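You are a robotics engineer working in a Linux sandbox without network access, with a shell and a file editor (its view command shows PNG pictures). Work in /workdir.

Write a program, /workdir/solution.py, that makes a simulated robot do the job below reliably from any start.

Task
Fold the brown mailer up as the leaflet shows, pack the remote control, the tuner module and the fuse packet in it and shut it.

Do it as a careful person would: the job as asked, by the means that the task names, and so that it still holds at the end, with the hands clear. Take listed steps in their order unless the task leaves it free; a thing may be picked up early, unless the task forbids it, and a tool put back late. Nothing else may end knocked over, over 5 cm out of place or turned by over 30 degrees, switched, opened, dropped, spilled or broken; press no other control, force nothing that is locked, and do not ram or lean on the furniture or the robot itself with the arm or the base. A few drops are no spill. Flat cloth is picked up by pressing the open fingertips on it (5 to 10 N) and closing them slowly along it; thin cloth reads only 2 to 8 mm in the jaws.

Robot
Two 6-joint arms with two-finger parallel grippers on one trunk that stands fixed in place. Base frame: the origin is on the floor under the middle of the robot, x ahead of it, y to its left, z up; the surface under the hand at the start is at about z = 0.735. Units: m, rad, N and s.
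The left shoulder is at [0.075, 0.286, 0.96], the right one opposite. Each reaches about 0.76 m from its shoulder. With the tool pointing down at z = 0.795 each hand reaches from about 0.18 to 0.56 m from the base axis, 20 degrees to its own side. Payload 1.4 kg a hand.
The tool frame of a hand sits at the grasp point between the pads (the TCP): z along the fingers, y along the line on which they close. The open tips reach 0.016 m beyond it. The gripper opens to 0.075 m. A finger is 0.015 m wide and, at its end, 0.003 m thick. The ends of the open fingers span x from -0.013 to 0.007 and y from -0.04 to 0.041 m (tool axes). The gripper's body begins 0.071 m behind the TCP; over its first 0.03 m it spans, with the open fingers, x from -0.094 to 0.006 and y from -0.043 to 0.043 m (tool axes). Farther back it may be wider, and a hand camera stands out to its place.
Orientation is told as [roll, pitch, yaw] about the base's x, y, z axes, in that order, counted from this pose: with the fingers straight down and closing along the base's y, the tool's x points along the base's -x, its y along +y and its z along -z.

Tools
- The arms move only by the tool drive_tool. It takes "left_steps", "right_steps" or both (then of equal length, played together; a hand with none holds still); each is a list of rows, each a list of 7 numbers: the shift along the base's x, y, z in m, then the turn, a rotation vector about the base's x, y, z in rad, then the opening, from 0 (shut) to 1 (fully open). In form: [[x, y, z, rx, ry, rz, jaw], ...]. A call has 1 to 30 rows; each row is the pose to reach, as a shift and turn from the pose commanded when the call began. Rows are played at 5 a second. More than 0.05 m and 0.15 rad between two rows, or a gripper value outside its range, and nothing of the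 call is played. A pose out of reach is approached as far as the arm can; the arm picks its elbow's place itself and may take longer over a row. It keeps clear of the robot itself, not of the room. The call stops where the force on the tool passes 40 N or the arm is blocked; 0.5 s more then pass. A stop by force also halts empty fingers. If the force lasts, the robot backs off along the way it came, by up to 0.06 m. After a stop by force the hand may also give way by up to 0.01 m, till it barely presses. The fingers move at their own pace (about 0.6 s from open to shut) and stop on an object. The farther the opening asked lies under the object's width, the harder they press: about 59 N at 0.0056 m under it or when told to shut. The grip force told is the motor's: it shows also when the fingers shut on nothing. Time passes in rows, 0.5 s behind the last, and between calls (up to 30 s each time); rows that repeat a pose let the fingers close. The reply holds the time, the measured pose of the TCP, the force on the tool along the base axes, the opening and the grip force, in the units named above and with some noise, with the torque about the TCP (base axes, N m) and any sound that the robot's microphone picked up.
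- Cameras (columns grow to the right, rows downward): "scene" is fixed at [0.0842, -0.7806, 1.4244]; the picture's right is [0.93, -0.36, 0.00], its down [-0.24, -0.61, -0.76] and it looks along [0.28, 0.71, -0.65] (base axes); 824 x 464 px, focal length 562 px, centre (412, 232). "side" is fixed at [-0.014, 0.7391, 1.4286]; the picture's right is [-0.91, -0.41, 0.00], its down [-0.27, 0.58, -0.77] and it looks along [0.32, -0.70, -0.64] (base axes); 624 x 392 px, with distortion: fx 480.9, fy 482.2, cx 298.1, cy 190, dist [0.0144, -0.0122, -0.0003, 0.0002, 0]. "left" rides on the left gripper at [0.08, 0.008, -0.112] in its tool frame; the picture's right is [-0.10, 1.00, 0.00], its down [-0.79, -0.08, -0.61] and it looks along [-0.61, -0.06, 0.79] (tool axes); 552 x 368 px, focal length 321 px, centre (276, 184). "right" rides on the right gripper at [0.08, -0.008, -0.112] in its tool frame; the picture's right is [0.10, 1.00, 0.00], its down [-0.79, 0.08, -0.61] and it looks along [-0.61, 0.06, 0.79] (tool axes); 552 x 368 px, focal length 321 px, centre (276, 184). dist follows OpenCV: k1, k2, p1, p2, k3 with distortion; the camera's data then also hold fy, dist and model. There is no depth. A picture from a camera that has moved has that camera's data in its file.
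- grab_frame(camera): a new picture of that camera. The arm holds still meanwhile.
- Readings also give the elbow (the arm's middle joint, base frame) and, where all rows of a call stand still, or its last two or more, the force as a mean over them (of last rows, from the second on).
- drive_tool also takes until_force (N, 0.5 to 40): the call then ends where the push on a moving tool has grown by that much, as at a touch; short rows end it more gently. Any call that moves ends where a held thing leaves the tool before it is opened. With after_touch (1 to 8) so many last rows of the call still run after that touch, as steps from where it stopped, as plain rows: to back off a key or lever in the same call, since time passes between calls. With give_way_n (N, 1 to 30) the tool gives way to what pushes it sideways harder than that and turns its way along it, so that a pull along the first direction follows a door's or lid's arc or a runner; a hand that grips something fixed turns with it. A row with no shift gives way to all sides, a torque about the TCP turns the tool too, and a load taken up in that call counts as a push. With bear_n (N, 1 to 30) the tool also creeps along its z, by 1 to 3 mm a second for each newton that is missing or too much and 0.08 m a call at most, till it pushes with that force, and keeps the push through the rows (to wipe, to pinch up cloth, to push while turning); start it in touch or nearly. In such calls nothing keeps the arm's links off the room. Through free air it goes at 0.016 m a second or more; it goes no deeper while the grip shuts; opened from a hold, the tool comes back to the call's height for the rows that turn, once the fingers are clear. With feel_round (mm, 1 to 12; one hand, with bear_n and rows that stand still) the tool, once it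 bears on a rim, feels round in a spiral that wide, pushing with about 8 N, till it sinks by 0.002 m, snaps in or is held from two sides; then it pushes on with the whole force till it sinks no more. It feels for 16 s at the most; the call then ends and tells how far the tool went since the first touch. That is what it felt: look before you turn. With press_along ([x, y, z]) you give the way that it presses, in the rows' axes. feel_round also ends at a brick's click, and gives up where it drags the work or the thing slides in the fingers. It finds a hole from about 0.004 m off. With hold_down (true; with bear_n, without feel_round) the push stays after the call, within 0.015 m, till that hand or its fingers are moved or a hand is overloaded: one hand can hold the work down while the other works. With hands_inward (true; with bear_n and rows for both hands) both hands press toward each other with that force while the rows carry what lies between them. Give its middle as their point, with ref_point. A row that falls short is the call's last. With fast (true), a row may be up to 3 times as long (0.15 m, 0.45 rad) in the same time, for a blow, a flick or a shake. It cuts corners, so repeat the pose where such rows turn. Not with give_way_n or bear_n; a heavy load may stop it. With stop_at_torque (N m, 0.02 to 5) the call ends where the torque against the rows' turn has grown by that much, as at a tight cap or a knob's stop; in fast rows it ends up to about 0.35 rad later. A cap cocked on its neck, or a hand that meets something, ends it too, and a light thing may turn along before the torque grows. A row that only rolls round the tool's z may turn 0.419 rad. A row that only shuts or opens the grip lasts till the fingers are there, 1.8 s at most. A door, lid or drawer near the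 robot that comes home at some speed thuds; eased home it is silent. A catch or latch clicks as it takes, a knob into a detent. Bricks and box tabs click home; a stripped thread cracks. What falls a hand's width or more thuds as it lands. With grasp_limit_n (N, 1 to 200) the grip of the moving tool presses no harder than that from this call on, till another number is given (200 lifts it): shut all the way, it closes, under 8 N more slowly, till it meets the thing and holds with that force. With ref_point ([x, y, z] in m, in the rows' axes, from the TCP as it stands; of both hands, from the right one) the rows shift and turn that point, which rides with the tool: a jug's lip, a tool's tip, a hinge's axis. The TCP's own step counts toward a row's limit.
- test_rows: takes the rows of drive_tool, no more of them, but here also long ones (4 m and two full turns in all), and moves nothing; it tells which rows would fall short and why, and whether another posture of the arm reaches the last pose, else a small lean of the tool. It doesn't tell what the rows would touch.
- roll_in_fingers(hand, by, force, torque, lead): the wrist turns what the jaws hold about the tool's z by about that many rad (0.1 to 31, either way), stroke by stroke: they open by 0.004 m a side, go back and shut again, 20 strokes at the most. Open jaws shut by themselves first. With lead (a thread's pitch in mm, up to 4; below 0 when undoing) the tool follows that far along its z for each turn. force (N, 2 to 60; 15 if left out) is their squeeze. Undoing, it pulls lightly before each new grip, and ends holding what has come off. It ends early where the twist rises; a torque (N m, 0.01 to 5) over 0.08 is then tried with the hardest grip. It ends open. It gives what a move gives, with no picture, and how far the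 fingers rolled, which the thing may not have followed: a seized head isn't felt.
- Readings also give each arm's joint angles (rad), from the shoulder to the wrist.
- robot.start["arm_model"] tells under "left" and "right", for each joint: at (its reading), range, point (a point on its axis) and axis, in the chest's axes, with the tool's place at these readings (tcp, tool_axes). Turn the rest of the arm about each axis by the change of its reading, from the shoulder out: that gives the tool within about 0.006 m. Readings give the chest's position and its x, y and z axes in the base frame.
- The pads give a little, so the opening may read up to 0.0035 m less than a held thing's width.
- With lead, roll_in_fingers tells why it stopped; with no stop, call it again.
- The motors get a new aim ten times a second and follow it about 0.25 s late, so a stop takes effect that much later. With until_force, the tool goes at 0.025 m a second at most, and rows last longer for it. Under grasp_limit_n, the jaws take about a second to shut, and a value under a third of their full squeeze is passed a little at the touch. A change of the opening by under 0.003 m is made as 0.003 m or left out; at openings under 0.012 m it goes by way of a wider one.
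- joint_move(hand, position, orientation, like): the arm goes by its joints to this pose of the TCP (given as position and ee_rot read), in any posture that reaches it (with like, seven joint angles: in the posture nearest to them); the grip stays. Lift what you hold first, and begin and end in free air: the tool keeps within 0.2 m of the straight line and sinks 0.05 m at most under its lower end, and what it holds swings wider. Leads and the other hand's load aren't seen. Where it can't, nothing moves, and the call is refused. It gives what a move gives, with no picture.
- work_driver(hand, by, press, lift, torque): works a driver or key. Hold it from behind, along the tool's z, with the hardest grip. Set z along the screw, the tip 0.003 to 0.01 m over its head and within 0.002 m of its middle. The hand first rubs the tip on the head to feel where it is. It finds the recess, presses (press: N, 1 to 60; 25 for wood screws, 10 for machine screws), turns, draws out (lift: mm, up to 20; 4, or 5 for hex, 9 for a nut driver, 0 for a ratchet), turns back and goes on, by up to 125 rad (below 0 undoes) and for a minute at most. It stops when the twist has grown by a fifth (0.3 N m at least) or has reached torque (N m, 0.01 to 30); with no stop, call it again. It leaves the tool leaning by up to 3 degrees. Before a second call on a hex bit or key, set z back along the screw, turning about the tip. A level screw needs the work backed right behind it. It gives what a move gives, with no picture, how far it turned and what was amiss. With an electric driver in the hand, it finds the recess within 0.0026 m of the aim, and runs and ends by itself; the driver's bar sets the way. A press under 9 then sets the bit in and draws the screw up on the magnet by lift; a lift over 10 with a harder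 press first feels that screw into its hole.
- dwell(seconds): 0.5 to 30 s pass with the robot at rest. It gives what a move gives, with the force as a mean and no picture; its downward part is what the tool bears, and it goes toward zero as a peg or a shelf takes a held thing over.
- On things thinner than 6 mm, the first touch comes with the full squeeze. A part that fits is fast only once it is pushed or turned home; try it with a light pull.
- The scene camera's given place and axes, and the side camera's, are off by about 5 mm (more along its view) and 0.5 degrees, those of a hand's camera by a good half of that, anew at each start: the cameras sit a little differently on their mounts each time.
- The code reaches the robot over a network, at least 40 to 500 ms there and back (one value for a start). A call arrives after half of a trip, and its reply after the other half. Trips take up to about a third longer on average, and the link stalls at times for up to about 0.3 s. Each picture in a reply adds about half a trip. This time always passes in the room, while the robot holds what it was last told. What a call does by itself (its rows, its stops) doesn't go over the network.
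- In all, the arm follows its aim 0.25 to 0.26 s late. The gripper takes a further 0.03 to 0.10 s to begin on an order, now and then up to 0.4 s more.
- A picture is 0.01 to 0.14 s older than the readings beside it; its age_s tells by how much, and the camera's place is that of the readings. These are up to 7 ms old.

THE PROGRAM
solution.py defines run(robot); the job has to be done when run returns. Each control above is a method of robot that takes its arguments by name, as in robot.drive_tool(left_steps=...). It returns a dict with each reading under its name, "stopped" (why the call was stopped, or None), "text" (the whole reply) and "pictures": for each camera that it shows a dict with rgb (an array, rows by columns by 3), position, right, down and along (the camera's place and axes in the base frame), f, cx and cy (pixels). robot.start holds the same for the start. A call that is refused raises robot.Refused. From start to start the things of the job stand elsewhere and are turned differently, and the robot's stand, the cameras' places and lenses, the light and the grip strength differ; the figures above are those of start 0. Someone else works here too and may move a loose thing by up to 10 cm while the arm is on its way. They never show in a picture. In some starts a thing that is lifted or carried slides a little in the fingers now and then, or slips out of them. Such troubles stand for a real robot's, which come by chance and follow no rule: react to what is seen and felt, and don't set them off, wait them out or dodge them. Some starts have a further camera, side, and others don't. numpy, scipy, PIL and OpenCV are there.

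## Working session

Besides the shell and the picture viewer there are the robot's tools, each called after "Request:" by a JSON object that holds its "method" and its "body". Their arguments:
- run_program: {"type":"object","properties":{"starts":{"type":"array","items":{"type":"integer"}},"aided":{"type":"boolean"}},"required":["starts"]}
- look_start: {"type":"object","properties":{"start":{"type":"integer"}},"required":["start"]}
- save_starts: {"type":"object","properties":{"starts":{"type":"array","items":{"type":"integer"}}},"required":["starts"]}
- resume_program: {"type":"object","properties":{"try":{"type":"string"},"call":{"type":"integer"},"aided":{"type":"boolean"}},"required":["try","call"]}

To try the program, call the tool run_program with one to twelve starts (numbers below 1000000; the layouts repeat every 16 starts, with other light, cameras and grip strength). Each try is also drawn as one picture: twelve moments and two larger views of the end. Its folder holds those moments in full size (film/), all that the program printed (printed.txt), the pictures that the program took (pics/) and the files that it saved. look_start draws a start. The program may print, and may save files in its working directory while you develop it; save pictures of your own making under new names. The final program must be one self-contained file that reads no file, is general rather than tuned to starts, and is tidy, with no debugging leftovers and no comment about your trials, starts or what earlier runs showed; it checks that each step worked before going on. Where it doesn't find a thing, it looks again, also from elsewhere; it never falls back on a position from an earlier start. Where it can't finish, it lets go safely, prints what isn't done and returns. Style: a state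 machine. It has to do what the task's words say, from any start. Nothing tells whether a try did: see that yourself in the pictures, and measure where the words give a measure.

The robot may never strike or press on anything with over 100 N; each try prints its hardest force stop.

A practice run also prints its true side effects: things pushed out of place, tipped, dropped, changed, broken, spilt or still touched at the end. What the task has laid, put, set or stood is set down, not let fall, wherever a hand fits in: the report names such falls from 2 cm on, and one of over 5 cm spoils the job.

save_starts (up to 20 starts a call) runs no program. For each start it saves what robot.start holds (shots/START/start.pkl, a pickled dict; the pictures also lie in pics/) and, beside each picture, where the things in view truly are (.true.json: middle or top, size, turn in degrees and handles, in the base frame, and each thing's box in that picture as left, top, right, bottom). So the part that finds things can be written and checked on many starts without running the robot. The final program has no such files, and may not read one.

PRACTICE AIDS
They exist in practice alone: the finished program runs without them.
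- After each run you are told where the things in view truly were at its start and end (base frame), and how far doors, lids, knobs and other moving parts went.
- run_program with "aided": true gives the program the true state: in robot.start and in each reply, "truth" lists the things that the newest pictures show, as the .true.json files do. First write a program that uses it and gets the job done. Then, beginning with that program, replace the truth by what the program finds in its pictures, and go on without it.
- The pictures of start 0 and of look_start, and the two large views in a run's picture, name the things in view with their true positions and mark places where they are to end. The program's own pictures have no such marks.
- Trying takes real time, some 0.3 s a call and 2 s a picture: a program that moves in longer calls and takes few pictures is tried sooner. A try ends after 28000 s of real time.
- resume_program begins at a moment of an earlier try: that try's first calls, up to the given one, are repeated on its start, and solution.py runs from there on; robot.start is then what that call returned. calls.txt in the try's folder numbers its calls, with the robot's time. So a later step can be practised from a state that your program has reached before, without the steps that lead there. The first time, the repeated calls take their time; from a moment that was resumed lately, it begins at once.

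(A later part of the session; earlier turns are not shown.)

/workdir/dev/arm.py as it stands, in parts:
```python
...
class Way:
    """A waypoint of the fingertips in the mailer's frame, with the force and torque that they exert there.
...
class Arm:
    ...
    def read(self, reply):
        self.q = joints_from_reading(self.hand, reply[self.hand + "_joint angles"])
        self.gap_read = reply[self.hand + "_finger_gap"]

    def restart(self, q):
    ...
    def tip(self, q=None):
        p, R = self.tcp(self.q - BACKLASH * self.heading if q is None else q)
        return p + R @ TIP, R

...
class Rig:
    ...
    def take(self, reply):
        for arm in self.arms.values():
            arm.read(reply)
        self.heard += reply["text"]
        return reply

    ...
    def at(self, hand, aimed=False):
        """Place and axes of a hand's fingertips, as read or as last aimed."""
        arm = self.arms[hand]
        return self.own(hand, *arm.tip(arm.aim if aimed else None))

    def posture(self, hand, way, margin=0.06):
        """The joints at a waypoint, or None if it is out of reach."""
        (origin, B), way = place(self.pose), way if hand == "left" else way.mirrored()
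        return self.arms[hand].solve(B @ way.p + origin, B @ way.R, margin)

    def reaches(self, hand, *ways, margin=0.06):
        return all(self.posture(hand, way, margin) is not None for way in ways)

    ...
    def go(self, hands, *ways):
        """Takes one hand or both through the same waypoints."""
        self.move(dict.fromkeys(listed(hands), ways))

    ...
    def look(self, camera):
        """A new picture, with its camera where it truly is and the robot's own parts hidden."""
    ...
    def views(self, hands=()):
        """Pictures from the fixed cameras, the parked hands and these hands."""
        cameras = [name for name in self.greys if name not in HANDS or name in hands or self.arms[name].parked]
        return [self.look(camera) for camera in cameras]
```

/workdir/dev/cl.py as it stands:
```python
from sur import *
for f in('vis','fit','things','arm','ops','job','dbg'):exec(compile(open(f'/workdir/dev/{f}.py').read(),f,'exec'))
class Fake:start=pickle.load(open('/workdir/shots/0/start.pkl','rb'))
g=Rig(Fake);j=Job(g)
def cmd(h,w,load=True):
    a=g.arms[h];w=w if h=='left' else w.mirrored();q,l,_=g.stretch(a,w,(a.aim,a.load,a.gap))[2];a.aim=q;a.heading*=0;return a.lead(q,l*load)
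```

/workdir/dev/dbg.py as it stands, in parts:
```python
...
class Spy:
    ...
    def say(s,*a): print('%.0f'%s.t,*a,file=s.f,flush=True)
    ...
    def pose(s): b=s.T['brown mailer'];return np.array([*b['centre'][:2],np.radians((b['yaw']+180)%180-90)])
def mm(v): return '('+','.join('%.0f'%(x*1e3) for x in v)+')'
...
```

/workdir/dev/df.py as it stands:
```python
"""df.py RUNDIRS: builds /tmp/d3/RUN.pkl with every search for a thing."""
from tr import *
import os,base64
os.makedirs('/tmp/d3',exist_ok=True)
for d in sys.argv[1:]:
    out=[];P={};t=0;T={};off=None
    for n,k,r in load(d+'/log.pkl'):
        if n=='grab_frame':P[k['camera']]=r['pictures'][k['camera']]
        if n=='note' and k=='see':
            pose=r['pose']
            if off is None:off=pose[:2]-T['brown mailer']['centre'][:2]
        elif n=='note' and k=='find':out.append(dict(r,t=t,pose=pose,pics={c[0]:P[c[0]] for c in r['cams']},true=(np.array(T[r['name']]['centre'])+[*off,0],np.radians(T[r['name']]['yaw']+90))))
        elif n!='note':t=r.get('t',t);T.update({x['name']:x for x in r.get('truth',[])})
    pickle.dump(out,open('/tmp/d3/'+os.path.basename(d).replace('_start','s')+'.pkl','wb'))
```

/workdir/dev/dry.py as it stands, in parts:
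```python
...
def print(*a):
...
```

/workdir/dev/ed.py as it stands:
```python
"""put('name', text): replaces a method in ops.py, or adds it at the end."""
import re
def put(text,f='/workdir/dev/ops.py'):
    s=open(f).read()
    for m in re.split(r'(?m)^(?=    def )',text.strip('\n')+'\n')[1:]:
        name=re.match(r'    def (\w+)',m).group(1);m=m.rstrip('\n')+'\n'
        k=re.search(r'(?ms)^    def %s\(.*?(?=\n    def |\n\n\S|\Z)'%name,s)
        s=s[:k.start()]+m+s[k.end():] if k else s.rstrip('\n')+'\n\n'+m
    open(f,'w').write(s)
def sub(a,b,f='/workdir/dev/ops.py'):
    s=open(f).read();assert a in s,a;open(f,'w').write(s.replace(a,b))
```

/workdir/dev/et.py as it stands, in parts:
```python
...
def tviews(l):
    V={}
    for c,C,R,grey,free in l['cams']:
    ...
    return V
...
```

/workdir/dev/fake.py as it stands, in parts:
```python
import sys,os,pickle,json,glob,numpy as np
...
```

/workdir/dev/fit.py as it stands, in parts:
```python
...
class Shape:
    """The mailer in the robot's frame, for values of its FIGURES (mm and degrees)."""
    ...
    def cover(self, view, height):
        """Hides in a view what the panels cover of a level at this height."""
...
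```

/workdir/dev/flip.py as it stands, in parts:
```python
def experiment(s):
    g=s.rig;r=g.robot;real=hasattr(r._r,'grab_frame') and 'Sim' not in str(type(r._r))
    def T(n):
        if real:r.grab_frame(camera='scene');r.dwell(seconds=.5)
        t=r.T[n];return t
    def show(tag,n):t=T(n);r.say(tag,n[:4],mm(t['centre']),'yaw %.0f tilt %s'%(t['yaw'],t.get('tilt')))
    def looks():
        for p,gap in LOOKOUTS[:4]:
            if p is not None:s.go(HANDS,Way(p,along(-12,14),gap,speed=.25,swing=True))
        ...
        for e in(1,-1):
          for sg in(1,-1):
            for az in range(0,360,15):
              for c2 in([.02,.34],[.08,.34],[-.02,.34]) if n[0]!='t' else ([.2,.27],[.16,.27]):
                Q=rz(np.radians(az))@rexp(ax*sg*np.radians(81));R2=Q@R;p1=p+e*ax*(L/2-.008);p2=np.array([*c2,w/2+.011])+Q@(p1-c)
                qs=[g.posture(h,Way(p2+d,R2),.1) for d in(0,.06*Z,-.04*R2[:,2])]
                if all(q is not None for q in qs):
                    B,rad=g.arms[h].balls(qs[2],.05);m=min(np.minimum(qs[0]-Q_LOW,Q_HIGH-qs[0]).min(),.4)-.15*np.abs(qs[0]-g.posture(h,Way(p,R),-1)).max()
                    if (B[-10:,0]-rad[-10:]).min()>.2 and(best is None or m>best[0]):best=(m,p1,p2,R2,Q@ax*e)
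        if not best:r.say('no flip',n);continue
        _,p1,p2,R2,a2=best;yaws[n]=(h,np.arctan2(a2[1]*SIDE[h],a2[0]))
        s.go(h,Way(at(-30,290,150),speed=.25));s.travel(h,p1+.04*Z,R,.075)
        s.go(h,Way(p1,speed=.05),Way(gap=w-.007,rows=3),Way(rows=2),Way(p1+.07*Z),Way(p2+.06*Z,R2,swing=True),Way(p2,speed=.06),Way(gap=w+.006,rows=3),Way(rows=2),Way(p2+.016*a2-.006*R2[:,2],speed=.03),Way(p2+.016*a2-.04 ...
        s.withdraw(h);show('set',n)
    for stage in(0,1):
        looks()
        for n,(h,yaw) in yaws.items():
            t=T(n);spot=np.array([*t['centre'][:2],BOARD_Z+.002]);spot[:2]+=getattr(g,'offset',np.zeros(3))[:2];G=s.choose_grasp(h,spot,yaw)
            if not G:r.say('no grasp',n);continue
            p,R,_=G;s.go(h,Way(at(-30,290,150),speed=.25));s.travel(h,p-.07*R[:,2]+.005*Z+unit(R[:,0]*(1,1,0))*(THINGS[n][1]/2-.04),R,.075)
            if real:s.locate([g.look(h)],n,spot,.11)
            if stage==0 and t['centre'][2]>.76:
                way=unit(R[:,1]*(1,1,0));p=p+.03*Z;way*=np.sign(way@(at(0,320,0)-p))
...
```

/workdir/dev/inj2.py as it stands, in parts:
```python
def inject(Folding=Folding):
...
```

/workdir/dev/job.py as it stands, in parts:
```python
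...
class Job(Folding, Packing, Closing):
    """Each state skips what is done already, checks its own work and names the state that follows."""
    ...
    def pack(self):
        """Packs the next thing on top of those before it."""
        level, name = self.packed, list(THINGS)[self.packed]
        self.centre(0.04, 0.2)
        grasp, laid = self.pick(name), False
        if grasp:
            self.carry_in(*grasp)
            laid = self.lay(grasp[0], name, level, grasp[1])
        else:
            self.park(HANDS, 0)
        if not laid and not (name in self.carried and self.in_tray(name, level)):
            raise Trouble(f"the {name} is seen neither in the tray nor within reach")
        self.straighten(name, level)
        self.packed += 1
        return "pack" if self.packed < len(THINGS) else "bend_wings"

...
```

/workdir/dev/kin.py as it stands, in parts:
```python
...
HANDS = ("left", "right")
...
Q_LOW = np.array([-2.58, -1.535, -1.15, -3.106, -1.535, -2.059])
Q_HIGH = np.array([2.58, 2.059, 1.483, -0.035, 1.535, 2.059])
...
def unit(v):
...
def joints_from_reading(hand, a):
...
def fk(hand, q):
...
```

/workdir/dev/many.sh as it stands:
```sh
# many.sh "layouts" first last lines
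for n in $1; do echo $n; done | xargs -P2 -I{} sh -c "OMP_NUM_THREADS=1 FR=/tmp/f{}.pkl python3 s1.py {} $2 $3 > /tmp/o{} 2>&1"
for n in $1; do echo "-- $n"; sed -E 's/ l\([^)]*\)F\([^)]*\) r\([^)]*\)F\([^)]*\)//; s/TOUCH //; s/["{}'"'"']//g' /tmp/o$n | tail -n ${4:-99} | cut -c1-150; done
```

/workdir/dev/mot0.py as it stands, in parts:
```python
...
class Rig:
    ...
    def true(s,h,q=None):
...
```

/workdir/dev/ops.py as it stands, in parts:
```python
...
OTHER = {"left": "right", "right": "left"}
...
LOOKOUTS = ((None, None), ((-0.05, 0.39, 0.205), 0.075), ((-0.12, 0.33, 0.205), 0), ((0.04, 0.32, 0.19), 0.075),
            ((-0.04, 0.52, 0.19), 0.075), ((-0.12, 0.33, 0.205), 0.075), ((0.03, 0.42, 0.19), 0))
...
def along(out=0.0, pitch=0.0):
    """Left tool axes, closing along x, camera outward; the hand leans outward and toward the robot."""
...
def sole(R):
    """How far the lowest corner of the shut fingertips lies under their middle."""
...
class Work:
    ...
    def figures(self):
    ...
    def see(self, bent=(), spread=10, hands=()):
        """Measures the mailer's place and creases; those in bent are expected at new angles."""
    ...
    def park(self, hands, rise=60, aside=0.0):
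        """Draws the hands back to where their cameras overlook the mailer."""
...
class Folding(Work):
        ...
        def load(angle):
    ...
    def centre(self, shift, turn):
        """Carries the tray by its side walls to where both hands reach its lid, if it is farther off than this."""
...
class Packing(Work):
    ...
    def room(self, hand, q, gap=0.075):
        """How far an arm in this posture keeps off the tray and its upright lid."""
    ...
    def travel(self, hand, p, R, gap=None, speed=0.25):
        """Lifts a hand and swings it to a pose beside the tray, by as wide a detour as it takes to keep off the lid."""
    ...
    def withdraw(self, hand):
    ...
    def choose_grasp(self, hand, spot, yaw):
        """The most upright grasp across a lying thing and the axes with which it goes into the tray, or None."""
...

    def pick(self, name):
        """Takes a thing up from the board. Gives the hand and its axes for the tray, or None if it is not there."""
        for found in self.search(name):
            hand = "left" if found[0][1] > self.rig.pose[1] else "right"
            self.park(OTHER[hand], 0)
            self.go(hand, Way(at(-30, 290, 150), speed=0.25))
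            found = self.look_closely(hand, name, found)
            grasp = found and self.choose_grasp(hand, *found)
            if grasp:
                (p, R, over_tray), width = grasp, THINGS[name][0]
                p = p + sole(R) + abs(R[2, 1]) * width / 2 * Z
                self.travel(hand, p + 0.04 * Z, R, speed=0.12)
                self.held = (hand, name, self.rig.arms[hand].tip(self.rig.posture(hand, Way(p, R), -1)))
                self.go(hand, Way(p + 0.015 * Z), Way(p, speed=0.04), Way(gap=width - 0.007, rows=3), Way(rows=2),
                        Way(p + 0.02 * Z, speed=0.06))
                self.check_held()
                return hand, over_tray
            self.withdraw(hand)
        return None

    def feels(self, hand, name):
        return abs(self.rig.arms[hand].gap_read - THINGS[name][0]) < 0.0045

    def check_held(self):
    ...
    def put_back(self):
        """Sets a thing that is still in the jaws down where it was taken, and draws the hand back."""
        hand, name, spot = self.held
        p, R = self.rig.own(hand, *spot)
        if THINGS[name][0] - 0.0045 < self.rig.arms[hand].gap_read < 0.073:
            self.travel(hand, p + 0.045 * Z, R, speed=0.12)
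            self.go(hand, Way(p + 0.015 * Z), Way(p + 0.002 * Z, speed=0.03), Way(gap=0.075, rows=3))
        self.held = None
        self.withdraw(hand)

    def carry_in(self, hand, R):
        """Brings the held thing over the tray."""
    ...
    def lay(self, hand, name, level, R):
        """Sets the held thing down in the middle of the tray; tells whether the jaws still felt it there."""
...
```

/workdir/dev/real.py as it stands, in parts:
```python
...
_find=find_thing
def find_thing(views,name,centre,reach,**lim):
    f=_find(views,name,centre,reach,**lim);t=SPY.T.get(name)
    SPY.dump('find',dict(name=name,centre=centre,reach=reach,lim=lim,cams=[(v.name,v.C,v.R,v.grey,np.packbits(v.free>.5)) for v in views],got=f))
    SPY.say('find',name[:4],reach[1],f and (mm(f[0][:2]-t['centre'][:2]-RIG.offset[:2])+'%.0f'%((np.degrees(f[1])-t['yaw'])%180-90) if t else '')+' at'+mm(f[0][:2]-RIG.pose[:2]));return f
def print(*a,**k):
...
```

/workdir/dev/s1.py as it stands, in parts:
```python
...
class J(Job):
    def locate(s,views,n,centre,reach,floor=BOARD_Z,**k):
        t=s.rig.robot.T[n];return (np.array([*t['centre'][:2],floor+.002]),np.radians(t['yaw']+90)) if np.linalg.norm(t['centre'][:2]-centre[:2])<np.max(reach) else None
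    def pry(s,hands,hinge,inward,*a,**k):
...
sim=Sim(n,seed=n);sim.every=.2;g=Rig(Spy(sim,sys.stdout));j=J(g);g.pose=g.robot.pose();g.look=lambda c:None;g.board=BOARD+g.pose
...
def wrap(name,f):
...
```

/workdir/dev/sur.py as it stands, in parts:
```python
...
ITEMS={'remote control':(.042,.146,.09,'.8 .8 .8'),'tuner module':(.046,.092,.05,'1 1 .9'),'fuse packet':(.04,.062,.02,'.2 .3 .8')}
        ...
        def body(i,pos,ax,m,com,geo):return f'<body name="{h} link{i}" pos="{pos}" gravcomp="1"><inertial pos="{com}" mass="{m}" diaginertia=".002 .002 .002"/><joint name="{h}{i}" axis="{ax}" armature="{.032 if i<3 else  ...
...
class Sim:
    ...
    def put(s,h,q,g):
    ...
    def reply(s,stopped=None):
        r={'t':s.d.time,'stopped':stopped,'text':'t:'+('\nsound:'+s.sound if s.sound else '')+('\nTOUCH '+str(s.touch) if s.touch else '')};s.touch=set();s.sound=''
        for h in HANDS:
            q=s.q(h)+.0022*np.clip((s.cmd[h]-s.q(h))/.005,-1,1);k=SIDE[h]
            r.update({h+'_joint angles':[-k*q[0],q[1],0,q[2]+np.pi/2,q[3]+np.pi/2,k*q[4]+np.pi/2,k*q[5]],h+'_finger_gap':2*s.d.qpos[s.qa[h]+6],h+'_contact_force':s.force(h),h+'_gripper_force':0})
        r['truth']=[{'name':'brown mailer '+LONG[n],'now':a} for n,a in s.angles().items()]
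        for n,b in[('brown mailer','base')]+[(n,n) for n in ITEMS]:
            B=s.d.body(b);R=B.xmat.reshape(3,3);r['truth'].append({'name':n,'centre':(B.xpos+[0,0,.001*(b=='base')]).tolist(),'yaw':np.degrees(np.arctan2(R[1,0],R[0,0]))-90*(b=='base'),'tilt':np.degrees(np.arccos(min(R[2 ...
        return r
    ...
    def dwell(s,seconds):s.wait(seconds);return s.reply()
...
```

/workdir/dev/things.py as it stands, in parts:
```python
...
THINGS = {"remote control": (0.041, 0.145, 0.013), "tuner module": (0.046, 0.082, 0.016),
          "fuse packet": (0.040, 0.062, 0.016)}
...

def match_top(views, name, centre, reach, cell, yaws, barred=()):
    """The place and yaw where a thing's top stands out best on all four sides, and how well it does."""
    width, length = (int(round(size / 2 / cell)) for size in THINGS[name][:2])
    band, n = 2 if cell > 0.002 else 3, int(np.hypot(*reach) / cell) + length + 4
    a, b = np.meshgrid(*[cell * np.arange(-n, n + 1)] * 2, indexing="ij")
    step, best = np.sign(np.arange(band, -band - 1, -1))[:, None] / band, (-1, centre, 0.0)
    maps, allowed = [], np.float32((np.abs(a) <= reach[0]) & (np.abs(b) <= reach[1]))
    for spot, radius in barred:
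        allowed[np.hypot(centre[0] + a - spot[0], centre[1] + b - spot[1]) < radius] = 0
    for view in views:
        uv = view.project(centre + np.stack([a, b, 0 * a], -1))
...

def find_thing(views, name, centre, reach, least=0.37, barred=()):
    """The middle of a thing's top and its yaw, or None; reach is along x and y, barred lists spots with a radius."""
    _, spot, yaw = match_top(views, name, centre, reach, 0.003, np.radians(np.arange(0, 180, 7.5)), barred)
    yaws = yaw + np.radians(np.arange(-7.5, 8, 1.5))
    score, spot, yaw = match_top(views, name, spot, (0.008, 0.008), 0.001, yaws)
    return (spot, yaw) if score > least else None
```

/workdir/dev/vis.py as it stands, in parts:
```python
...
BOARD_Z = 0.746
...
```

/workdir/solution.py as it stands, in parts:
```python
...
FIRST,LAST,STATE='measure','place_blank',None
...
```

View /workdir/v.png

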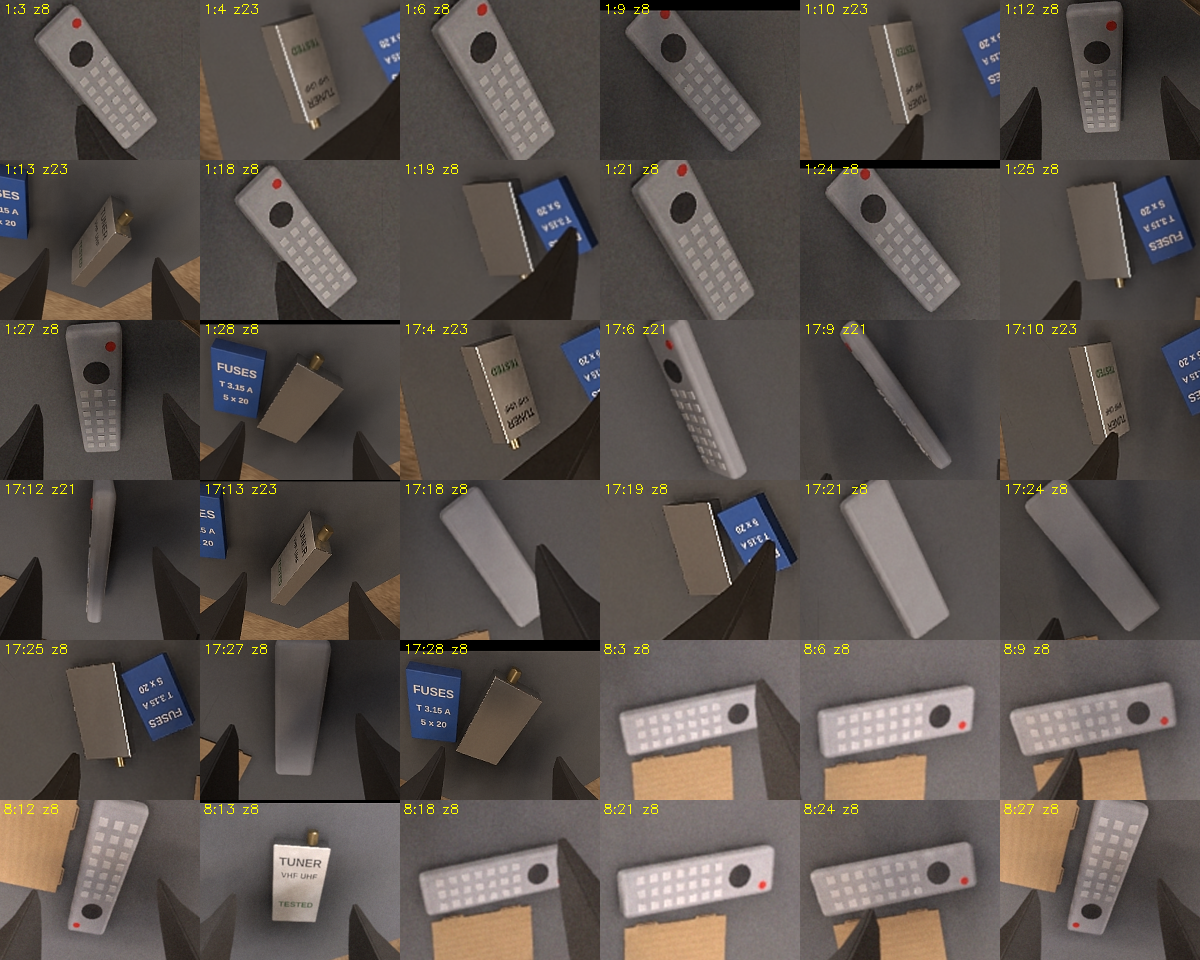

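```bash
cd /workdir/dev && python3 - <<'E'
from ed import *
sub('''def match_top(views, name, centre, reach, cell, yaws, barred=()):''','''def extent(name, on_edge=False):
    """The width and length of what is a thing's top, and its height."""
    width, length, height = THINGS[name]
    return (height, length, width) if on_edge else (width, length, height)


def match_top(views, name, top, centre, reach, cell, yaws, barred=()):''','things.py')
sub("for size in THINGS[name][:2])","for size in top[:2])",'things.py')
s=open('things.py').read()
s=s[:s.index('def find_thing')]+'''def find_thing(views, name, top, centre, reach, least=0.37, barred=()):
    """The middle of a thing's top and its yaw, or None; reach is along x and y, barred lists spots with a radius."""
    _, spot, yaw = match_top(views, name, top, centre, reach, 0.003, np.radians(np.arange(0, 180, 7.5)), barred)
    yaws = yaw + np.radians(np.arange(-7.5, 8, 1.5))
    score, spot, yaw = match_top(views, name, top, spot, (0.008, 0.008), 0.001, yaws)
    return (spot, yaw) if score > least else None
'''
open('things.py','w').write(s)
sub("np.radians(T[r['name']]['yaw']+90))))","np.radians(T[r['name']]['yaw']+90)),tilt=T[r['name']]['tilt']))",'df.py')
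E
python3 df.py ../runs/045_start{1,17,8}; cat > et3.py <<'E'
"""et3.py RUN...: flat and on-edge scores (score, miss mm) of each search"""
import sys;A=sys.argv[1:];sys.argv=['x']
exec(open('et.py').read().split("def one(")[0])
def one(n):
    o=[]
    for i,l in enumerate(pickle.load(open(f'/tmp/d3/{n}.pkl','rb'))):
        if not(l.get('tilt',0)>45 or os.environ.get('ALL')) or l['reach'][1]<.1:continue
        V=list(tviews(l).values());s=[]
        for e in(0,1):
            top=extent(l['name'],e);find_thing(V,l['name'],top,np.append(l['centre'][:2],BOARD_Z+top[2]),l['reach'],**l['lim']);s+=[LAST[0],np.linalg.norm(LAST[1][:2]-l['true'][0][:2])*1e3]
        o.append((n,l['name'][0],l.get('tilt',0),l['reach'][1]<.2,*s))
    return o
with multiprocessing.Pool(2) as P:O=sum(P.map(one,A),[])
for k in sorted({o[:3] for o in O}):print(*k,' | '.join('c'*int(o[3])+'%.2f,%.0f e%.2f,%.0f'%o[4:] for o in O if o[:3]==k))
E
python3 et3.py 045s1 045s17 045s8
```

```text
045s1 t 90 0.24,607 e0.27,202 | 0.25,612 e0.40,2 | 0.25,611 e0.35,8 | 0.26,600 e0.44,5 | c0.17,30 e0.32,8
045s1 t 180 0.44,3 e0.26,199 | 0.42,3 e0.28,627 | 0.41,6 e0.29,628 | 0.55,6 e0.22,17 | c0.62,6 e0.16,88
045s17 r 90 0.16,217 e0.19,280 | 0.18,330 e0.53,3 | 0.16,22 e0.57,4 | 0.17,324 e0.50,3 | c0.14,90 e0.43,4
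045s17 r 180 0.39,3 e0.18,282 | 0.56,2 e0.22,329 | 0.61,3 e0.22,29 | 0.56,2 e0.25,321 | c0.58,3 e0.22,87
045s17 t 90 0.18,630 e0.30,11 | 0.24,160 e0.31,332 | 0.21,8 e0.26,10 | 0.18,13 e0.35,5 | c0.18,26 e0.33,6
045s17 t 180 0.39,3 e0.26,531 | 0.28,2 e0.30,352 | 0.27,6 e0.24,344 | 0.39,6 e0.34,315 | c0.62,6 e0.15,78
045s8 f 90 0.20,891 e0.42,9 | 0.24,19 e0.53,5 | 0.24,7 e0.56,5 | 0.19,8 e0.61,7 | c0.11,10 e0.69,5
045s8 f 180 0.44,6 e0.24,880 | 0.61,5 e0.33,21 | 0.66,5 e0.19,20 | 0.64,4 e0.20,13 | c0.71,6 e0.29,16
```

```bash
cd /workdir/dev && tail -n 7 ../runs/045_start19/log.txt | head -3 | cut -c1-420; python3 - <<'E'
from tr import *
np.set_printoptions(precision=3)
L=[x for x in load('../runs/045_start19/log.pkl') if x[0]=='drive_tool'][-3:]
for n,k,r in L:
    q=joints_from_reading('right',r['right_joint angles']);print(q,len(k['right_steps']),np.array(k['right_steps'][0]),fk('right',q)[0],r['right_position'])
print(Q_LOW,Q_HIGH)
E
grep -n "finger_gap" sur.py fake.py dry.py dp.py | cut -c1-260
```

```text
99 !  right hand out of reach, approached as far as the arm can: row 9 (row 9: the arm would meet the robot's body; short by 0.02 m and 0.052 rad) the right forearm leant on something, up to 31 N
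100 !  right hand out of reach, approached as far as the arm can: row 1 (row 1: the arm would meet the robot's body; short by 0.031 m and 0.017 rad) the right forearm leant on something, up to 30 N
100 TROUBLE bringing it within reach: row 1 steps farther than a row can; nothing moved ['experiment', 'withdraw', 'travel']
[ 0.812  0.951  0.419 -0.553 -1.325 -0.836] 30 [ 0.005  0.001 -0.01   0.005 -0.02   0.     1.   ] [ 0.32  -0.249  0.807] [0.3195, -0.2493, 0.8064]
[ 0.812  0.979  0.368 -0.461 -1.323 -0.843] 17 [-0.    -0.    -0.01  -0.001  0.001  0.     0.44 ] [ 0.322 -0.246  0.812] [0.3226, -0.2459, 0.8115]
[ 0.812  0.979  0.368 -0.461 -1.323 -0.843] 30 [-0.012  0.013  0.027  0.012 -0.012  0.001  0.613] [ 0.322 -0.246  0.812] [0.3226, -0.2458, 0.8116]
[-2.58  -1.535 -1.15  -3.106 -1.535 -2.059] [ 2.58   2.059  1.483 -0.035  1.535  2.059]
sur.py:101:            r.update({h+'_joint angles':[-k*q[0],q[1],0,q[2]+np.pi/2,q[3]+np.pi/2,k*q[4]+np.pi/2,k*q[5]],h+'_finger_gap':2*s.d.qpos[s.qa[h]+6],h+'_contact_force':s.force(h),h+'_gripper_force':0})
```

```bash
cd /workdir/dev && python3 - <<'E'
from ed import *
put('''
    def locate(self, views, name, centre, reach, floor=BOARD_Z, on_edge=False, **limits):
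        """Where a thing lies, or stands on its long edge, on a floor of this height and its yaw, or None."""
        size, shape = extent(name, on_edge), Shape(self.figures())
        top = np.append(centre[:2], floor + size[2])
        for view in views:
            shape.cover(view, top[2])
        found = find_thing(views, name, size, top, np.broadcast_to(reach, 2), **limits)
        return found and (np.append(found[0][:2], floor + 0.002), found[1])

    def search(self, name, on_edge):
        """Yields likely places of a thing on the board, as the hands' cameras see it from one lookout after another."""
        barred = [(self.rig.pose, 0.085)]
        for i, (lookout, gap) in enumerate(LOOKOUTS):
            if lookout is not None:
                self.go(HANDS, Way(lookout, along(-12, 14), gap, speed=0.25, swing=True))
            found = self.locate(self.rig.views(HANDS), name, self.rig.board.mean(0), (0.245, 0.56), on_edge=on_edge,
                                least=0.34 - 0.025 * i, barred=barred)
            if found:
                yield found
                barred.append((found[0], 0.03))

    def look_closely(self, hand, name, found, on_edge):
        """Checks the place of a thing from just above it; gives the place as it is seen there, or None."""
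        def free(p, R):
            return rig.reaches(hand, Way(p, R)) and self.room(hand, rig.posture(hand, Way(p, R))) > 0.015

        rig, length, kind = self.rig, THINGS[name][1], {"on_edge": True, "least": 0.25} if on_edge else {}
        for _ in range(3):
            spot, grasp = found[0], self.choose_grasp(hand, *found)
            if not grasp:
                return None
            p, R, _ = grasp
            above, aside = p - 0.07 * R[:, 2] + 0.005 * Z, unit(R[:, 0] * (1, 1, 0))
            places = (above + shift * aside for shift in (length / 2 - 0.04, 0, -0.02))
            self.travel(hand, next((view for view in places if free(view, R)), p + 0.055 * Z), R, 0.075)
            found = (self.locate([rig.look(hand)], name, spot, 0.11, **kind)
                     or self.locate(rig.views([hand]), name, spot, 0.13, **kind))
            if not found or np.linalg.norm(found[0] - spot) < 0.016:
                break
        return found
''')
s=open('ops.py').read()
a=s.index('    def pick(');b=s.index('    def feels(')
s=s[:a]+'''    def reach_for(self, name, on_edge=False):
        """Brings a hand over a thing on the board. Gives the hand and its grasp, or None if the thing is not there."""
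        for found in self.search(name, on_edge):
            hand = "left" if found[0][1] > self.rig.pose[1] else "right"
            self.park(OTHER[hand], 0)
            self.go(hand, Way(at(-30, 290, 150), speed=0.25))
            found = self.look_closely(hand, name, found, on_edge)
            grasp = found and self.choose_grasp(hand, *found)
            if grasp:
                return (hand, *grasp)
            self.withdraw(hand)
        self.park(HANDS, 0)
        return None

    def lay_flat(self, name):
        """Tips a thing that has come to stand on its edge flat with one finger; tells whether it was seen standing."""
        grasp = self.reach_for(name, on_edge=True)
        if grasp:
            hand, p, R, _ = grasp
            start, way = p + 0.03 * Z, unit(R[:, 1] * (1, 1, 0))
            way = way * np.sign(way @ (at(0, 320, 0) - p))
            start[2] += 0.037 * R[2, 1] * np.sign(way @ R[:, 1])
            self.travel(hand, start + 0.035 * Z, R, speed=0.12)
            self.go(hand, Way(start, speed=0.06), Way(start + 0.056 * way, speed=0.04),
                    Way(start + 0.056 * way + 0.035 * Z))
            self.withdraw(hand)
        return bool(grasp)

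    def pick(self, name, hand, p, R):
        """Takes a thing up from the board."""
        width = THINGS[name][0]
        p = p + sole(R) + abs(R[2, 1]) * width / 2 * Z
        self.travel(hand, p + 0.04 * Z, R, speed=0.12)
        self.held = (hand, name, self.rig.arms[hand].tip(self.rig.posture(hand, Way(p, R), -1)))
        self.go(hand, Way(p + 0.015 * Z), Way(p, speed=0.04), Way(gap=width - 0.007, rows=3), Way(rows=2),
                Way(p + 0.02 * Z, speed=0.06))
        self.check_held()

'''+s[b:]
open('ops.py','w').write(s)
sub('''        if THINGS[name][0] - 0.0045 < self.rig.arms[hand].gap_read < 0.073:
''','''        if self.rig.arms[hand].squeeze > 5:
''')
sub('''        self.gap_read = reply[self.hand + "_finger_gap"]
''','''        self.gap_read, self.squeeze = reply[self.hand + "_finger_gap"], reply[self.hand + "_gripper_force"]
''','arm.py')
sub('''        grasp, laid = self.pick(name), False
        if grasp:
            self.carry_in(*grasp)
            laid = self.lay(grasp[0], name, level, grasp[1])
        else:
            self.park(HANDS, 0)
''','''        grasp, laid = self.reach_for(name), False
        if not grasp and self.lay_flat(name):
            grasp = self.reach_for(name)
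        if grasp:
            hand, p, R, over_tray = grasp
            self.pick(name, hand, p, R)
            self.carry_in(hand, over_tray)
            laid = self.lay(hand, name, level, over_tray)
''','job.py')
sub("h+'_gripper_force':0","h+'_gripper_force':1e4*(2*s.d.qpos[s.qa[h]+6]-s.gap[h])",'sur.py')
sub("def locate(s,views,n,centre,reach,floor=BOARD_Z,**k):\n        t=s.rig.robot.T[n];return (np.array([*t['centre'][:2],floor+.002]),np.radians(t['yaw']+90)) if","def locate(s,views,n,centre,reach,floor=BOARD_Z,on_edge=False,**k):\n        t=s.rig.robot.T[n];return (np.array([*t['centre'][:2],floor+.002]),np.radians(t['yaw']+90)) if on_edge==(abs(t['tilt']-90)<20) and",'s1.py')
sub("def find_thing(views,name,centre,reach,**lim):\n    f=_find(views,name,centre,reach,**lim)","def find_thing(views,name,size,centre,reach,**lim):\n    f=_find(views,name,size,centre,reach,**lim)",'real.py')
sub("SPY.say('find',name[:4],","SPY.say('find',name[:4]+'/edge'*(size[0]<.02),",'real.py')
sub("def match_top(views, name, top,","def match_top(views, name, size,",'things.py')
sub("(int(round(size / 2 / cell)) for size in top[:2])","(int(round(side / 2 / cell)) for side in size[:2])",'things.py')
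sub("name, top, ","name, size, ",'things.py')
E
grep -n "s.gap" sur.py | cut -c1-200; sed -n 8,9p sur.py | cut -c1-400; grep -n "remote\|THING" sur.py | cut -c1-300; cat dry.py dp.py | cut -c1-260
```

```text
61:        s.cmd={};s.gap={};s.fr={h:1+.12*s.rng.standard_normal(6) for h in HANDS};s.frames=[];s.every=0;s.touch=set();s.views=[(-125,35,.55)];s.sound=''
65:        s.d.qpos[s.qa[h]:s.qa[h]+8]=[*q,g/2,g/2];s.d.ctrl[s.ua[h]:s.ua[h]+7]=[*q,g/2];s.cmd[h]=q;s.gap[h]=g;s.hist=[]
72:        m,d=s.m,s.d;s.hist=(s.hist+[(dict(s.cmd),dict(s.gap))])[-8:];c,g=s.hist[0]
101:            r.update({h+'_joint angles':[-k*q[0],q[1],0,q[2]+np.pi/2,q[3]+np.pi/2,k*q[4]+np.pi/2,k*q[5]],h+'_finger_gap':2*s.d.qpos[s.qa[h]+6],h+'_contact_force':s.force(h),h+'_gripper_force':1e4*
114:                s.gap[h]=st[h][i][6]*.075
def layout(n):
    return {t['name']:t for f in sorted(glob.glob(f'/workdir/shots/{n%16}/pics/*.true.json')) for t in json.load(open(f))['things']}
6:ITEMS={'remote control':(.042,.146,.09,'.8 .8 .8'),'tuner module':(.046,.092,.05,'1 1 .9'),'fuse packet':(.04,.062,.02,'.2 .3 .8')}
"""dry.py [N]: kinematic dry run of all layouts with N samples of arm errors: reach troubles, joint limits, clearance."""
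exec(open('cl.py').read())
import inspect,collections
E=pickle.load(open('/tmp/errors.pkl','rb'));M=np.array([-1,1,1,1,-1,-1,1,-1,1]+[1]*6);rng=np.random.default_rng(int(sys.argv[2]) if len(sys.argv)>2 else 0)
pool=[e['left'] for e in E]+[e['right']*M for e in E];bad=collections.defaultdict(list)
def where():return next(f.function for f in inspect.stack(0) if f.filename in('ops','job') )
class G(Rig):
    def resync(s,h):s.arms[h].unsure=False
    def views(s,*a):return []
    def look(s,c):return None
    def play(s,plan,moving):
        w=where()
        for k,(h,a) in enumerate(s.arms.items()):
            a.command=a.q=a.aim;a.gap_read=a.gap
            if a in moving:
                m=np.minimum(plan[:,k,:6]-Q_LOW,Q_HIGH-plan[:,k,:6]).min(0)
                if m.min()<.0125:bad[w,'limit J%d'%(m.argmin()+1)].append(n)
        if w!='park' or s.begun:
          for row in plan[::3]:
            for k,v in clearance(dict(zip(HANDS,row[:,:6]))).items():
                if v<0:bad[w,k.split('-')[-1]].append(n)
        s.begun=True;s.heard='click'
class J(Job):
    def see(s,bent=(),*a):
        s.angles.update(bent)
        if 'front' in bent and bent['front']<30:s.angles['front']+=bent['front']>9 and 8
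    def see_lid(s):s.angles.update(dict(zip(LID,(90,90,90,90) if s.reopened else (50,55,92,92))))
    def check_card(s,h):pass
    def feels(s,*a):return True
    def in_tray(s,*a):return None
    def locate(s,v,name,*a,**k):t=T[name];return np.array([*t['centre'][:2],BOARD_Z+.002])+shift[name],np.radians(t['yaw']+90)
TRIES=1
def print(*a):
    import traceback;bad[[f.name for f in traceback.extract_tb(sys.exc_info()[2]) if f.filename in('ops','job')][-1],a[0].split(': ')[1]+str(np.round(g.pose,3))].append(n)
for n in range(16):
  T=layout(n)
  for k in range(int(sys.argv[1])):
    g=G(Fake);g.begun=False;Fake.Refused=KeyError;j=J(g);g.pose=np.array([*T['brown mailer']['centre'][:2],0])+rng.standard_normal(3)*[.007,.007,.015]
    g.board=BOARD+g.pose;shift={t:np.append(rng.uniform(-.05,.05,2),0)*float(os.environ.get('SH',0)) for t in THINGS}
    for h,a in g.arms.items():a.errors=pool[rng.integers(20)]*(M if h=='right' else 1)
    j.park(HANDS,0);j.work('place_blank')
import builtins
for k,v in sorted(bad.items()):builtins.print(k,dict(collections.Counter(v)))
"""dp.py N [SEED]: kinematic dry run of the packing with things moved by up to 10 cm; OLD=1 leaves out the detours."""
exec(open('cl.py').read())
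import inspect,collections,builtins
E=pickle.load(open('/tmp/errors.pkl','rb'));M=np.array([-1,1,1,1,-1,-1,1,-1,1]+[1]*6);rng=np.random.default_rng(int(sys.argv[2]) if len(sys.argv)>2 else 0)
pool=[e['left'] for e in E]+[e['right']*M for e in E];bad=collections.defaultdict(list);SH=float(os.environ.get('SH',.1))
def where():return next(f.function for f in inspect.stack(0) if f.filename in('ops','job') and f.function!='travel')
def tag():return '%d%s%s'%(n,name[0],mm(T[name]['centre'][:2]+shift[:2]-[0,g.pose[1]]))
class G(Rig):
    def resync(s,h):s.arms[h].unsure=False
    def views(s,*a):return []
    def look(s,c):return None
    def play(s,plan,moving):
        w=where()
        for k,(h,a) in enumerate(s.arms.items()):
            a.command=a.q=a.aim;a.gap_read=a.gap
            if a in moving and s.begun:
                r=min(j.room(h,x[:6],x[6]) for x in plan[:,k])
                if r<0 and w!='lay' and s.at(h)[0][1]>.05:bad[w,'tray'].append(tag()+'%.0f'%(r*1e3))
        if s.begun:
            for k in {k for row in plan[::3] for k,v in clearance(dict(zip(HANDS,row[:,:6]))).items() if v<0}:bad[w,k.split('-')[-1]].append(tag())
class J(Job):
    def see(s,*a):pass
    def feels(s,*a):return True
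    def in_tray(s,*a):return None
    def locate(s,v,name,c,reach,**k):
        t=T[name];m=s.moved=s.moved or np.ndim(reach)==0
        if len(k.get('barred',()))<2:return np.array([*t['centre'][:2],BOARD_Z+.002])+shift*m,np.radians(t['yaw']+90+turn*m)
    if os.environ.get('OLD'):
        def travel(s,h,p,R,gap=None,speed=.25):s.go(h,Way(p,R,gap,speed=speed,swing=True))
N=0
for n in range(16):
  T=layout(n)
  for k in range(int(sys.argv[1])):
    for i,name in enumerate(THINGS):
        g=G(Fake);g.begun=False;Fake.Refused=KeyError;j=J(g);j.fast={'back'};j.packed=i;j.moved=False;g.pose=np.array([.4,np.clip(T['brown mailer']['centre'][1],-.02,.02),0])+rng.standard_normal(3)*[.007,.007,.025]
        g.board=BOARD+g.pose;a=rng.uniform(0,6.28);shift=np.array([np.cos(a),np.sin(a),0])*rng.uniform(.4,1)*SH;turn=rng.uniform(-15,15)
        for h,a in g.arms.items():a.errors=pool[rng.integers(20)]*(M if h=='right' else 1)
        j.park(HANDS,0);g.begun=True;N+=1
        try:j.pack()
        except Trouble as e:bad['T',str(e)[-25:] if 'not reach' not in str(e) else 'reach '+[f.name for f in __import__('traceback').extract_tb(e.__traceback__) if f.filename=='ops'][-1]].append(tag()+str(e)[-21:]*('not reach' in str(e)))
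print(N,'picks')
for k,v in sorted(bad.items()):print(k,len(v),*v[:10])
```

```bash
cd /workdir/dev && grep -n "Fake" cl.py | cut -c1-250; sed -i "s/if len(k.get('barred',()))<2:/if len(k.get('barred',()))<2 and not k.get('on_edge'):/" dp.py; cat > /tmp/pre3.py <<'E'
for nm,(w,*_) in ITEMS.items():
    ad=sim.m.jnt_qposadr[sim.m.body(nm).jntadr[0]];qq=sim.d.qpos[ad+3:ad+7].copy();o=np.zeros(4);mujoco.mju_mulQuat(o,qq,np.array([.7071,.7071,0,0]));sim.d.qpos[ad+3:ad+7]=o;sim.d.qpos[ad+2]=.746+w/2
g.take(g.robot.dwell(seconds=.5));print([(round(g.robot.T[k]['tilt']),mm(g.robot.T[k]['centre'])) for k in ITEMS])
import atexit;atexit.register(lambda:print([(np.round(g.robot.T[k]['tilt']),mm(g.robot.T[k]['centre'])) for k in ITEMS]))
E
PRE="$(cat /tmp/pre3.py)" sh many.sh "8 1" pack pack 14 | grep -v "Warning\|B=s.d"; python3 dry.py 2 5 | grep -v "limit\|'arms'\|'body'"; python3 dp.py 2 7 | cut -c1-250
```

```text
3:class Fake:start=pickle.load(open('/workdir/shots/0/start.pkl','rb'))
4:g=Rig(Fake);j=Job(g)
-- 8
392 !  right link3/tuner module
[(90, (409,3,1719)), (42, (442,-642,928)), (90, (358,-346,777))]
TROUBLE []
packing the three things: the fuse packet is seen neither in the tray nor within reach
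END pack
[(np.float64(90.0), (409,2,822)), (np.float64(180.0), (460,-747,742)), (np.float64(90.0), (385,-325,777))]
-- 1
[(85, (405,-14,1720)), (52, (426,-700,944)), (90, (409,-456,777))]
TROUBLE []
packing the three things: the fuse packet is seen neither in the tray nor within reach
END pack
[(np.float64(40.0), (405,39,802)), (np.float64(100.0), (14659,-39827,-12150143)), (np.float64(90.0), (397,-422,777))]
96 picks
```

```bash
cd /workdir/dev && sed -i 's/np.array(\[.7071,.7071,0,0\])/np.array([.7071,0,.7071,0])/' /tmp/pre3.py; PRE="$(cat /tmp/pre3.py)" sh many.sh "8 1" release pack 14 | grep -v "Warning\|B=s.d"
```

```text
-- 8
[(90, (419,387,767)), (90, (575,-282,769)), (90, (358,-346,766))]
Traceback (most recent call last):
AttributeError: Arm object has no attribute strain
[(np.float64(90.0), (419,387,767)), (np.float64(90.0), (575,-282,769)), (np.float64(90.0), (358,-346,766))]
-- 1
[(90, (395,272,767)), (90, (574,-333,769)), (90, (409,-456,766))]
Traceback (most recent call last):
AttributeError: Arm object has no attribute strain
[(np.float64(90.0), (395,272,767)), (np.float64(90.0), (574,-333,769)), (np.float64(90.0), (409,-456,766))]
```

```bash
cd /workdir/dev && sh many.sh "8 1" place_blank shut 3 | grep -v "Warning\|B=s.d"; PRE="$(cat /tmp/pre3.py)" sh many.sh "8 1" release pack 14 | grep -v "Warning\|B=s.d"
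```

```text
-- 8
507 press_lid (396,1,-0) -0 
517 press_lid (396,1,-0) -0 lid=87
END done
-- 1
555 press_lid (389,-21,-0) 0 
565 press_lid (389,-21,-0) 0 lid=86
END done
-- 8
[(90, (419,387,767)), (90, (575,-282,769)), (90, (358,-346,766))]
313 release (405,-1,-0) 2 
TROUBLE []
packing the three things: the remote control is seen neither in the tray nor within reach
END pack
[(np.float64(90.0), (418,386,767)), (np.float64(90.0), (575,-282,769)), (np.float64(90.0), (358,-346,766))]
-- 1
[(90, (395,272,767)), (90, (574,-333,769)), (90, (409,-456,766))]
336 release (404,-61,-0) 0 
349 centre (398,-20,-0) 0 
TROUBLE []
packing the three things: the remote control is seen neither in the tray nor within reach
END pack
[(np.float64(90.0), (396,279,767)), (np.float64(90.0), (574,-333,769)), (np.float64(90.0), (409,-456,766))]
```

```bash
cd /workdir/dev && sed -i 's/np.degrees(np.arctan2(R\[1,0\],R\[0,0\]))/np.degrees(np.arctan2(-R[0,1],R[1,1]))/; s/np.arccos(min(1,R\[2,2\]))/np.arccos(np.clip(R[2,2],-1,1))/' sur.py;  PRE="$(cat /tmp/pre3.py)" sh many.sh "8 1" release pack 14 | grep -v "Warning\|B=s.d"
```

```text
-- 8
[(90, (419,387,767)), (90, (575,-282,769)), (90, (358,-346,766))]
313 release (405,-1,-0) 2 
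359 carry_in (405,-1,-0) 2 
371 lay (405,-1,-0) 2 
418 carry_in (405,-1,-0) 2 
430 lay (405,-1,-0) 2 
487 carry_in (405,-1,-0) 2 
498 lay (405,-1,-0) 2 
[(np.float64(180.0), (410,2,757)), (np.float64(180.0), (410,-4,773)), (np.float64(0.0), (411,-2,789))]
-- 1
[(90, (395,272,767)), (90, (574,-333,769)), (90, (409,-456,766))]
336 release (404,-61,-0) 0 
349 centre (398,-20,-0) 0 
394 carry_in (398,-20,-0) 0 
407 lay (398,-20,-0) 0 
470 carry_in (398,-20,-0) 0 
482 lay (398,-20,-0) 0 
532 carry_in (398,-20,-0) 0 
543 lay (398,-20,-0) 0 
[(np.float64(180.0), (405,-18,757)), (np.float64(0.0), (403,-22,773)), (np.float64(180.0), (402,-20,789))]
```

```bash
cd /workdir/dev && python3 - <<'E'
s=open('flip.py').read()
s=s[:s.index("    for stage in(0,1):")].replace('def experiment(s):','def stand(s):')
s=s.replace("if (B[-10:,0]-rad[-10:]).min()>.2 and","if (B[B[:,2]-rad<.87,0]-rad[B[:,2]-rad<.87]).min()>.2 and min(s.room(h,q) for q in qs)>.03 and g.reaches(h,Way(p1,R),Way(p1+.07*Z,R)) and")
open('stand.py','w').write(s)
E
cat stand.py > /tmp/pre4.py; cat >> /tmp/pre4.py <<'E'
def hook(J=J):
    rel=Job.release
    def f(s):
        o=rel(s)
        try:stand(s)
        except Trouble as e:print('stand',e);s.park(HANDS)
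        return o
    J.release=wrap('release',f)
hook()
E
sh many.sh "0 12" place_blank release 1; PRE="$(cat /tmp/pre4.py)" sh many.sh "0 1 8 12" release pack 14 | grep -v "carry_in\|release\|centre"
```

```text
-- 0
323 release (407,0,-0) -1 front=88 lbe=91 lo=90 lt=90 li=90
-- 12
314 release (409,5,-0) 1 front=88 lbe=90 lo=89 lt=90 li=90
-- 0
350 set remo (492,354,754) yaw 128 tilt 0.00020331826631438186
377 set tune (584,-299,769) yaw 33 tilt 89.99999999999999
404 set fuse (468,-353,766) yaw -167 tilt 90.00000000000003
435 lay (407,0,-0) -1 
504 lay (407,0,-0) -1 
/workdir/dev/sur.py:104: RuntimeWarning: invalid value encountered in arccos
575 lay (407,0,-0) -1 
-- 1
359 !  left wing/left palm
371 set remo (396,305,754) yaw 63 tilt 179.9997355133813
405 set tune (578,-311,769) yaw 16 tilt 89.99999999999997
431 set fuse (461,-371,766) yaw 68 tilt 90.00000000000001
459 lay (398,-20,-0) -0 
524 lay (398,-20,-0) -0 
590 lay (398,-20,-0) -0 
-- 8
341 set remo (461,354,754) yaw -66 tilt 0.0
367 set tune (572,-236,754) yaw 72 tilt 0.0
392 set fuse (477,-350,766) yaw -106 tilt 90.00000000000003
422 lay (405,-1,-0) 2 
452 lay (405,-1,-0) 2 
517 lay (405,-1,-0) 2 
-- 12
342 set remo (527,330,754) yaw 124 tilt 3.078324659199975e-06
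368 set tune (595,-299,769) yaw 33 tilt 89.99999999999997
395 set fuse (487,-317,754) yaw -105 tilt 0.0
426 lay (406,5,-0) -0 
495 lay (406,5,-0) -0 
524 lay (406,5,-0) -0 
```

```bash
cd /workdir/dev && python3 - <<'E'
import glob,json
C={n:[t for f in sorted(glob.glob(f'/workdir/shots/{n}/pics/*.true.json')) for t in json.load(open(f))['things'] if t['name']=='brown mailer'][0]['centre'][:2] for n in range(16)}
pre=f"C={C}\nlay=min(C,key=lambda n,C=C,r=r:np.linalg.norm(C[n]-r.pose()[:2]));r.say('layout',lay)\n"
pre+=open('stand.py').read()+'''
def hook(stand=stand):
    rel=Job.release
    def f(s):
        o=rel(s)
        try:stand(s)
        except Trouble as e:print('stand',e);s.park(HANDS)
        s.see();return o
    Job.release=f
if lay in(0,1):hook()
'''+open('inj2.py').read().split('inject()')[0]+"if lay in(3,10):inject()\n"
open('/tmp/pre5.py','w').write(pre);print(C)
E
PRE="$(cat /tmp/pre5.py)" python3 mk.py measure shut
```

```text
{0: [0.317, -0.02], 1: [0.409, -0.105], 2: [0.41, -0.087], 3: [0.362, 0.1], 4: [0.317, -0.02], 5: [0.417, -0.02], 6: [0.31, -0.045], 7: [0.412, -0.028], 8: [0.36, 0.005], 9: [0.417, -0.02], 10: [0.461, -0.034], 11: [0.361, -0.005], 12: [0.367, -0.02], 13: [0.361, -0.002], 14: [0.367, -0.07], 15: [0.412, 0.04]}
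```

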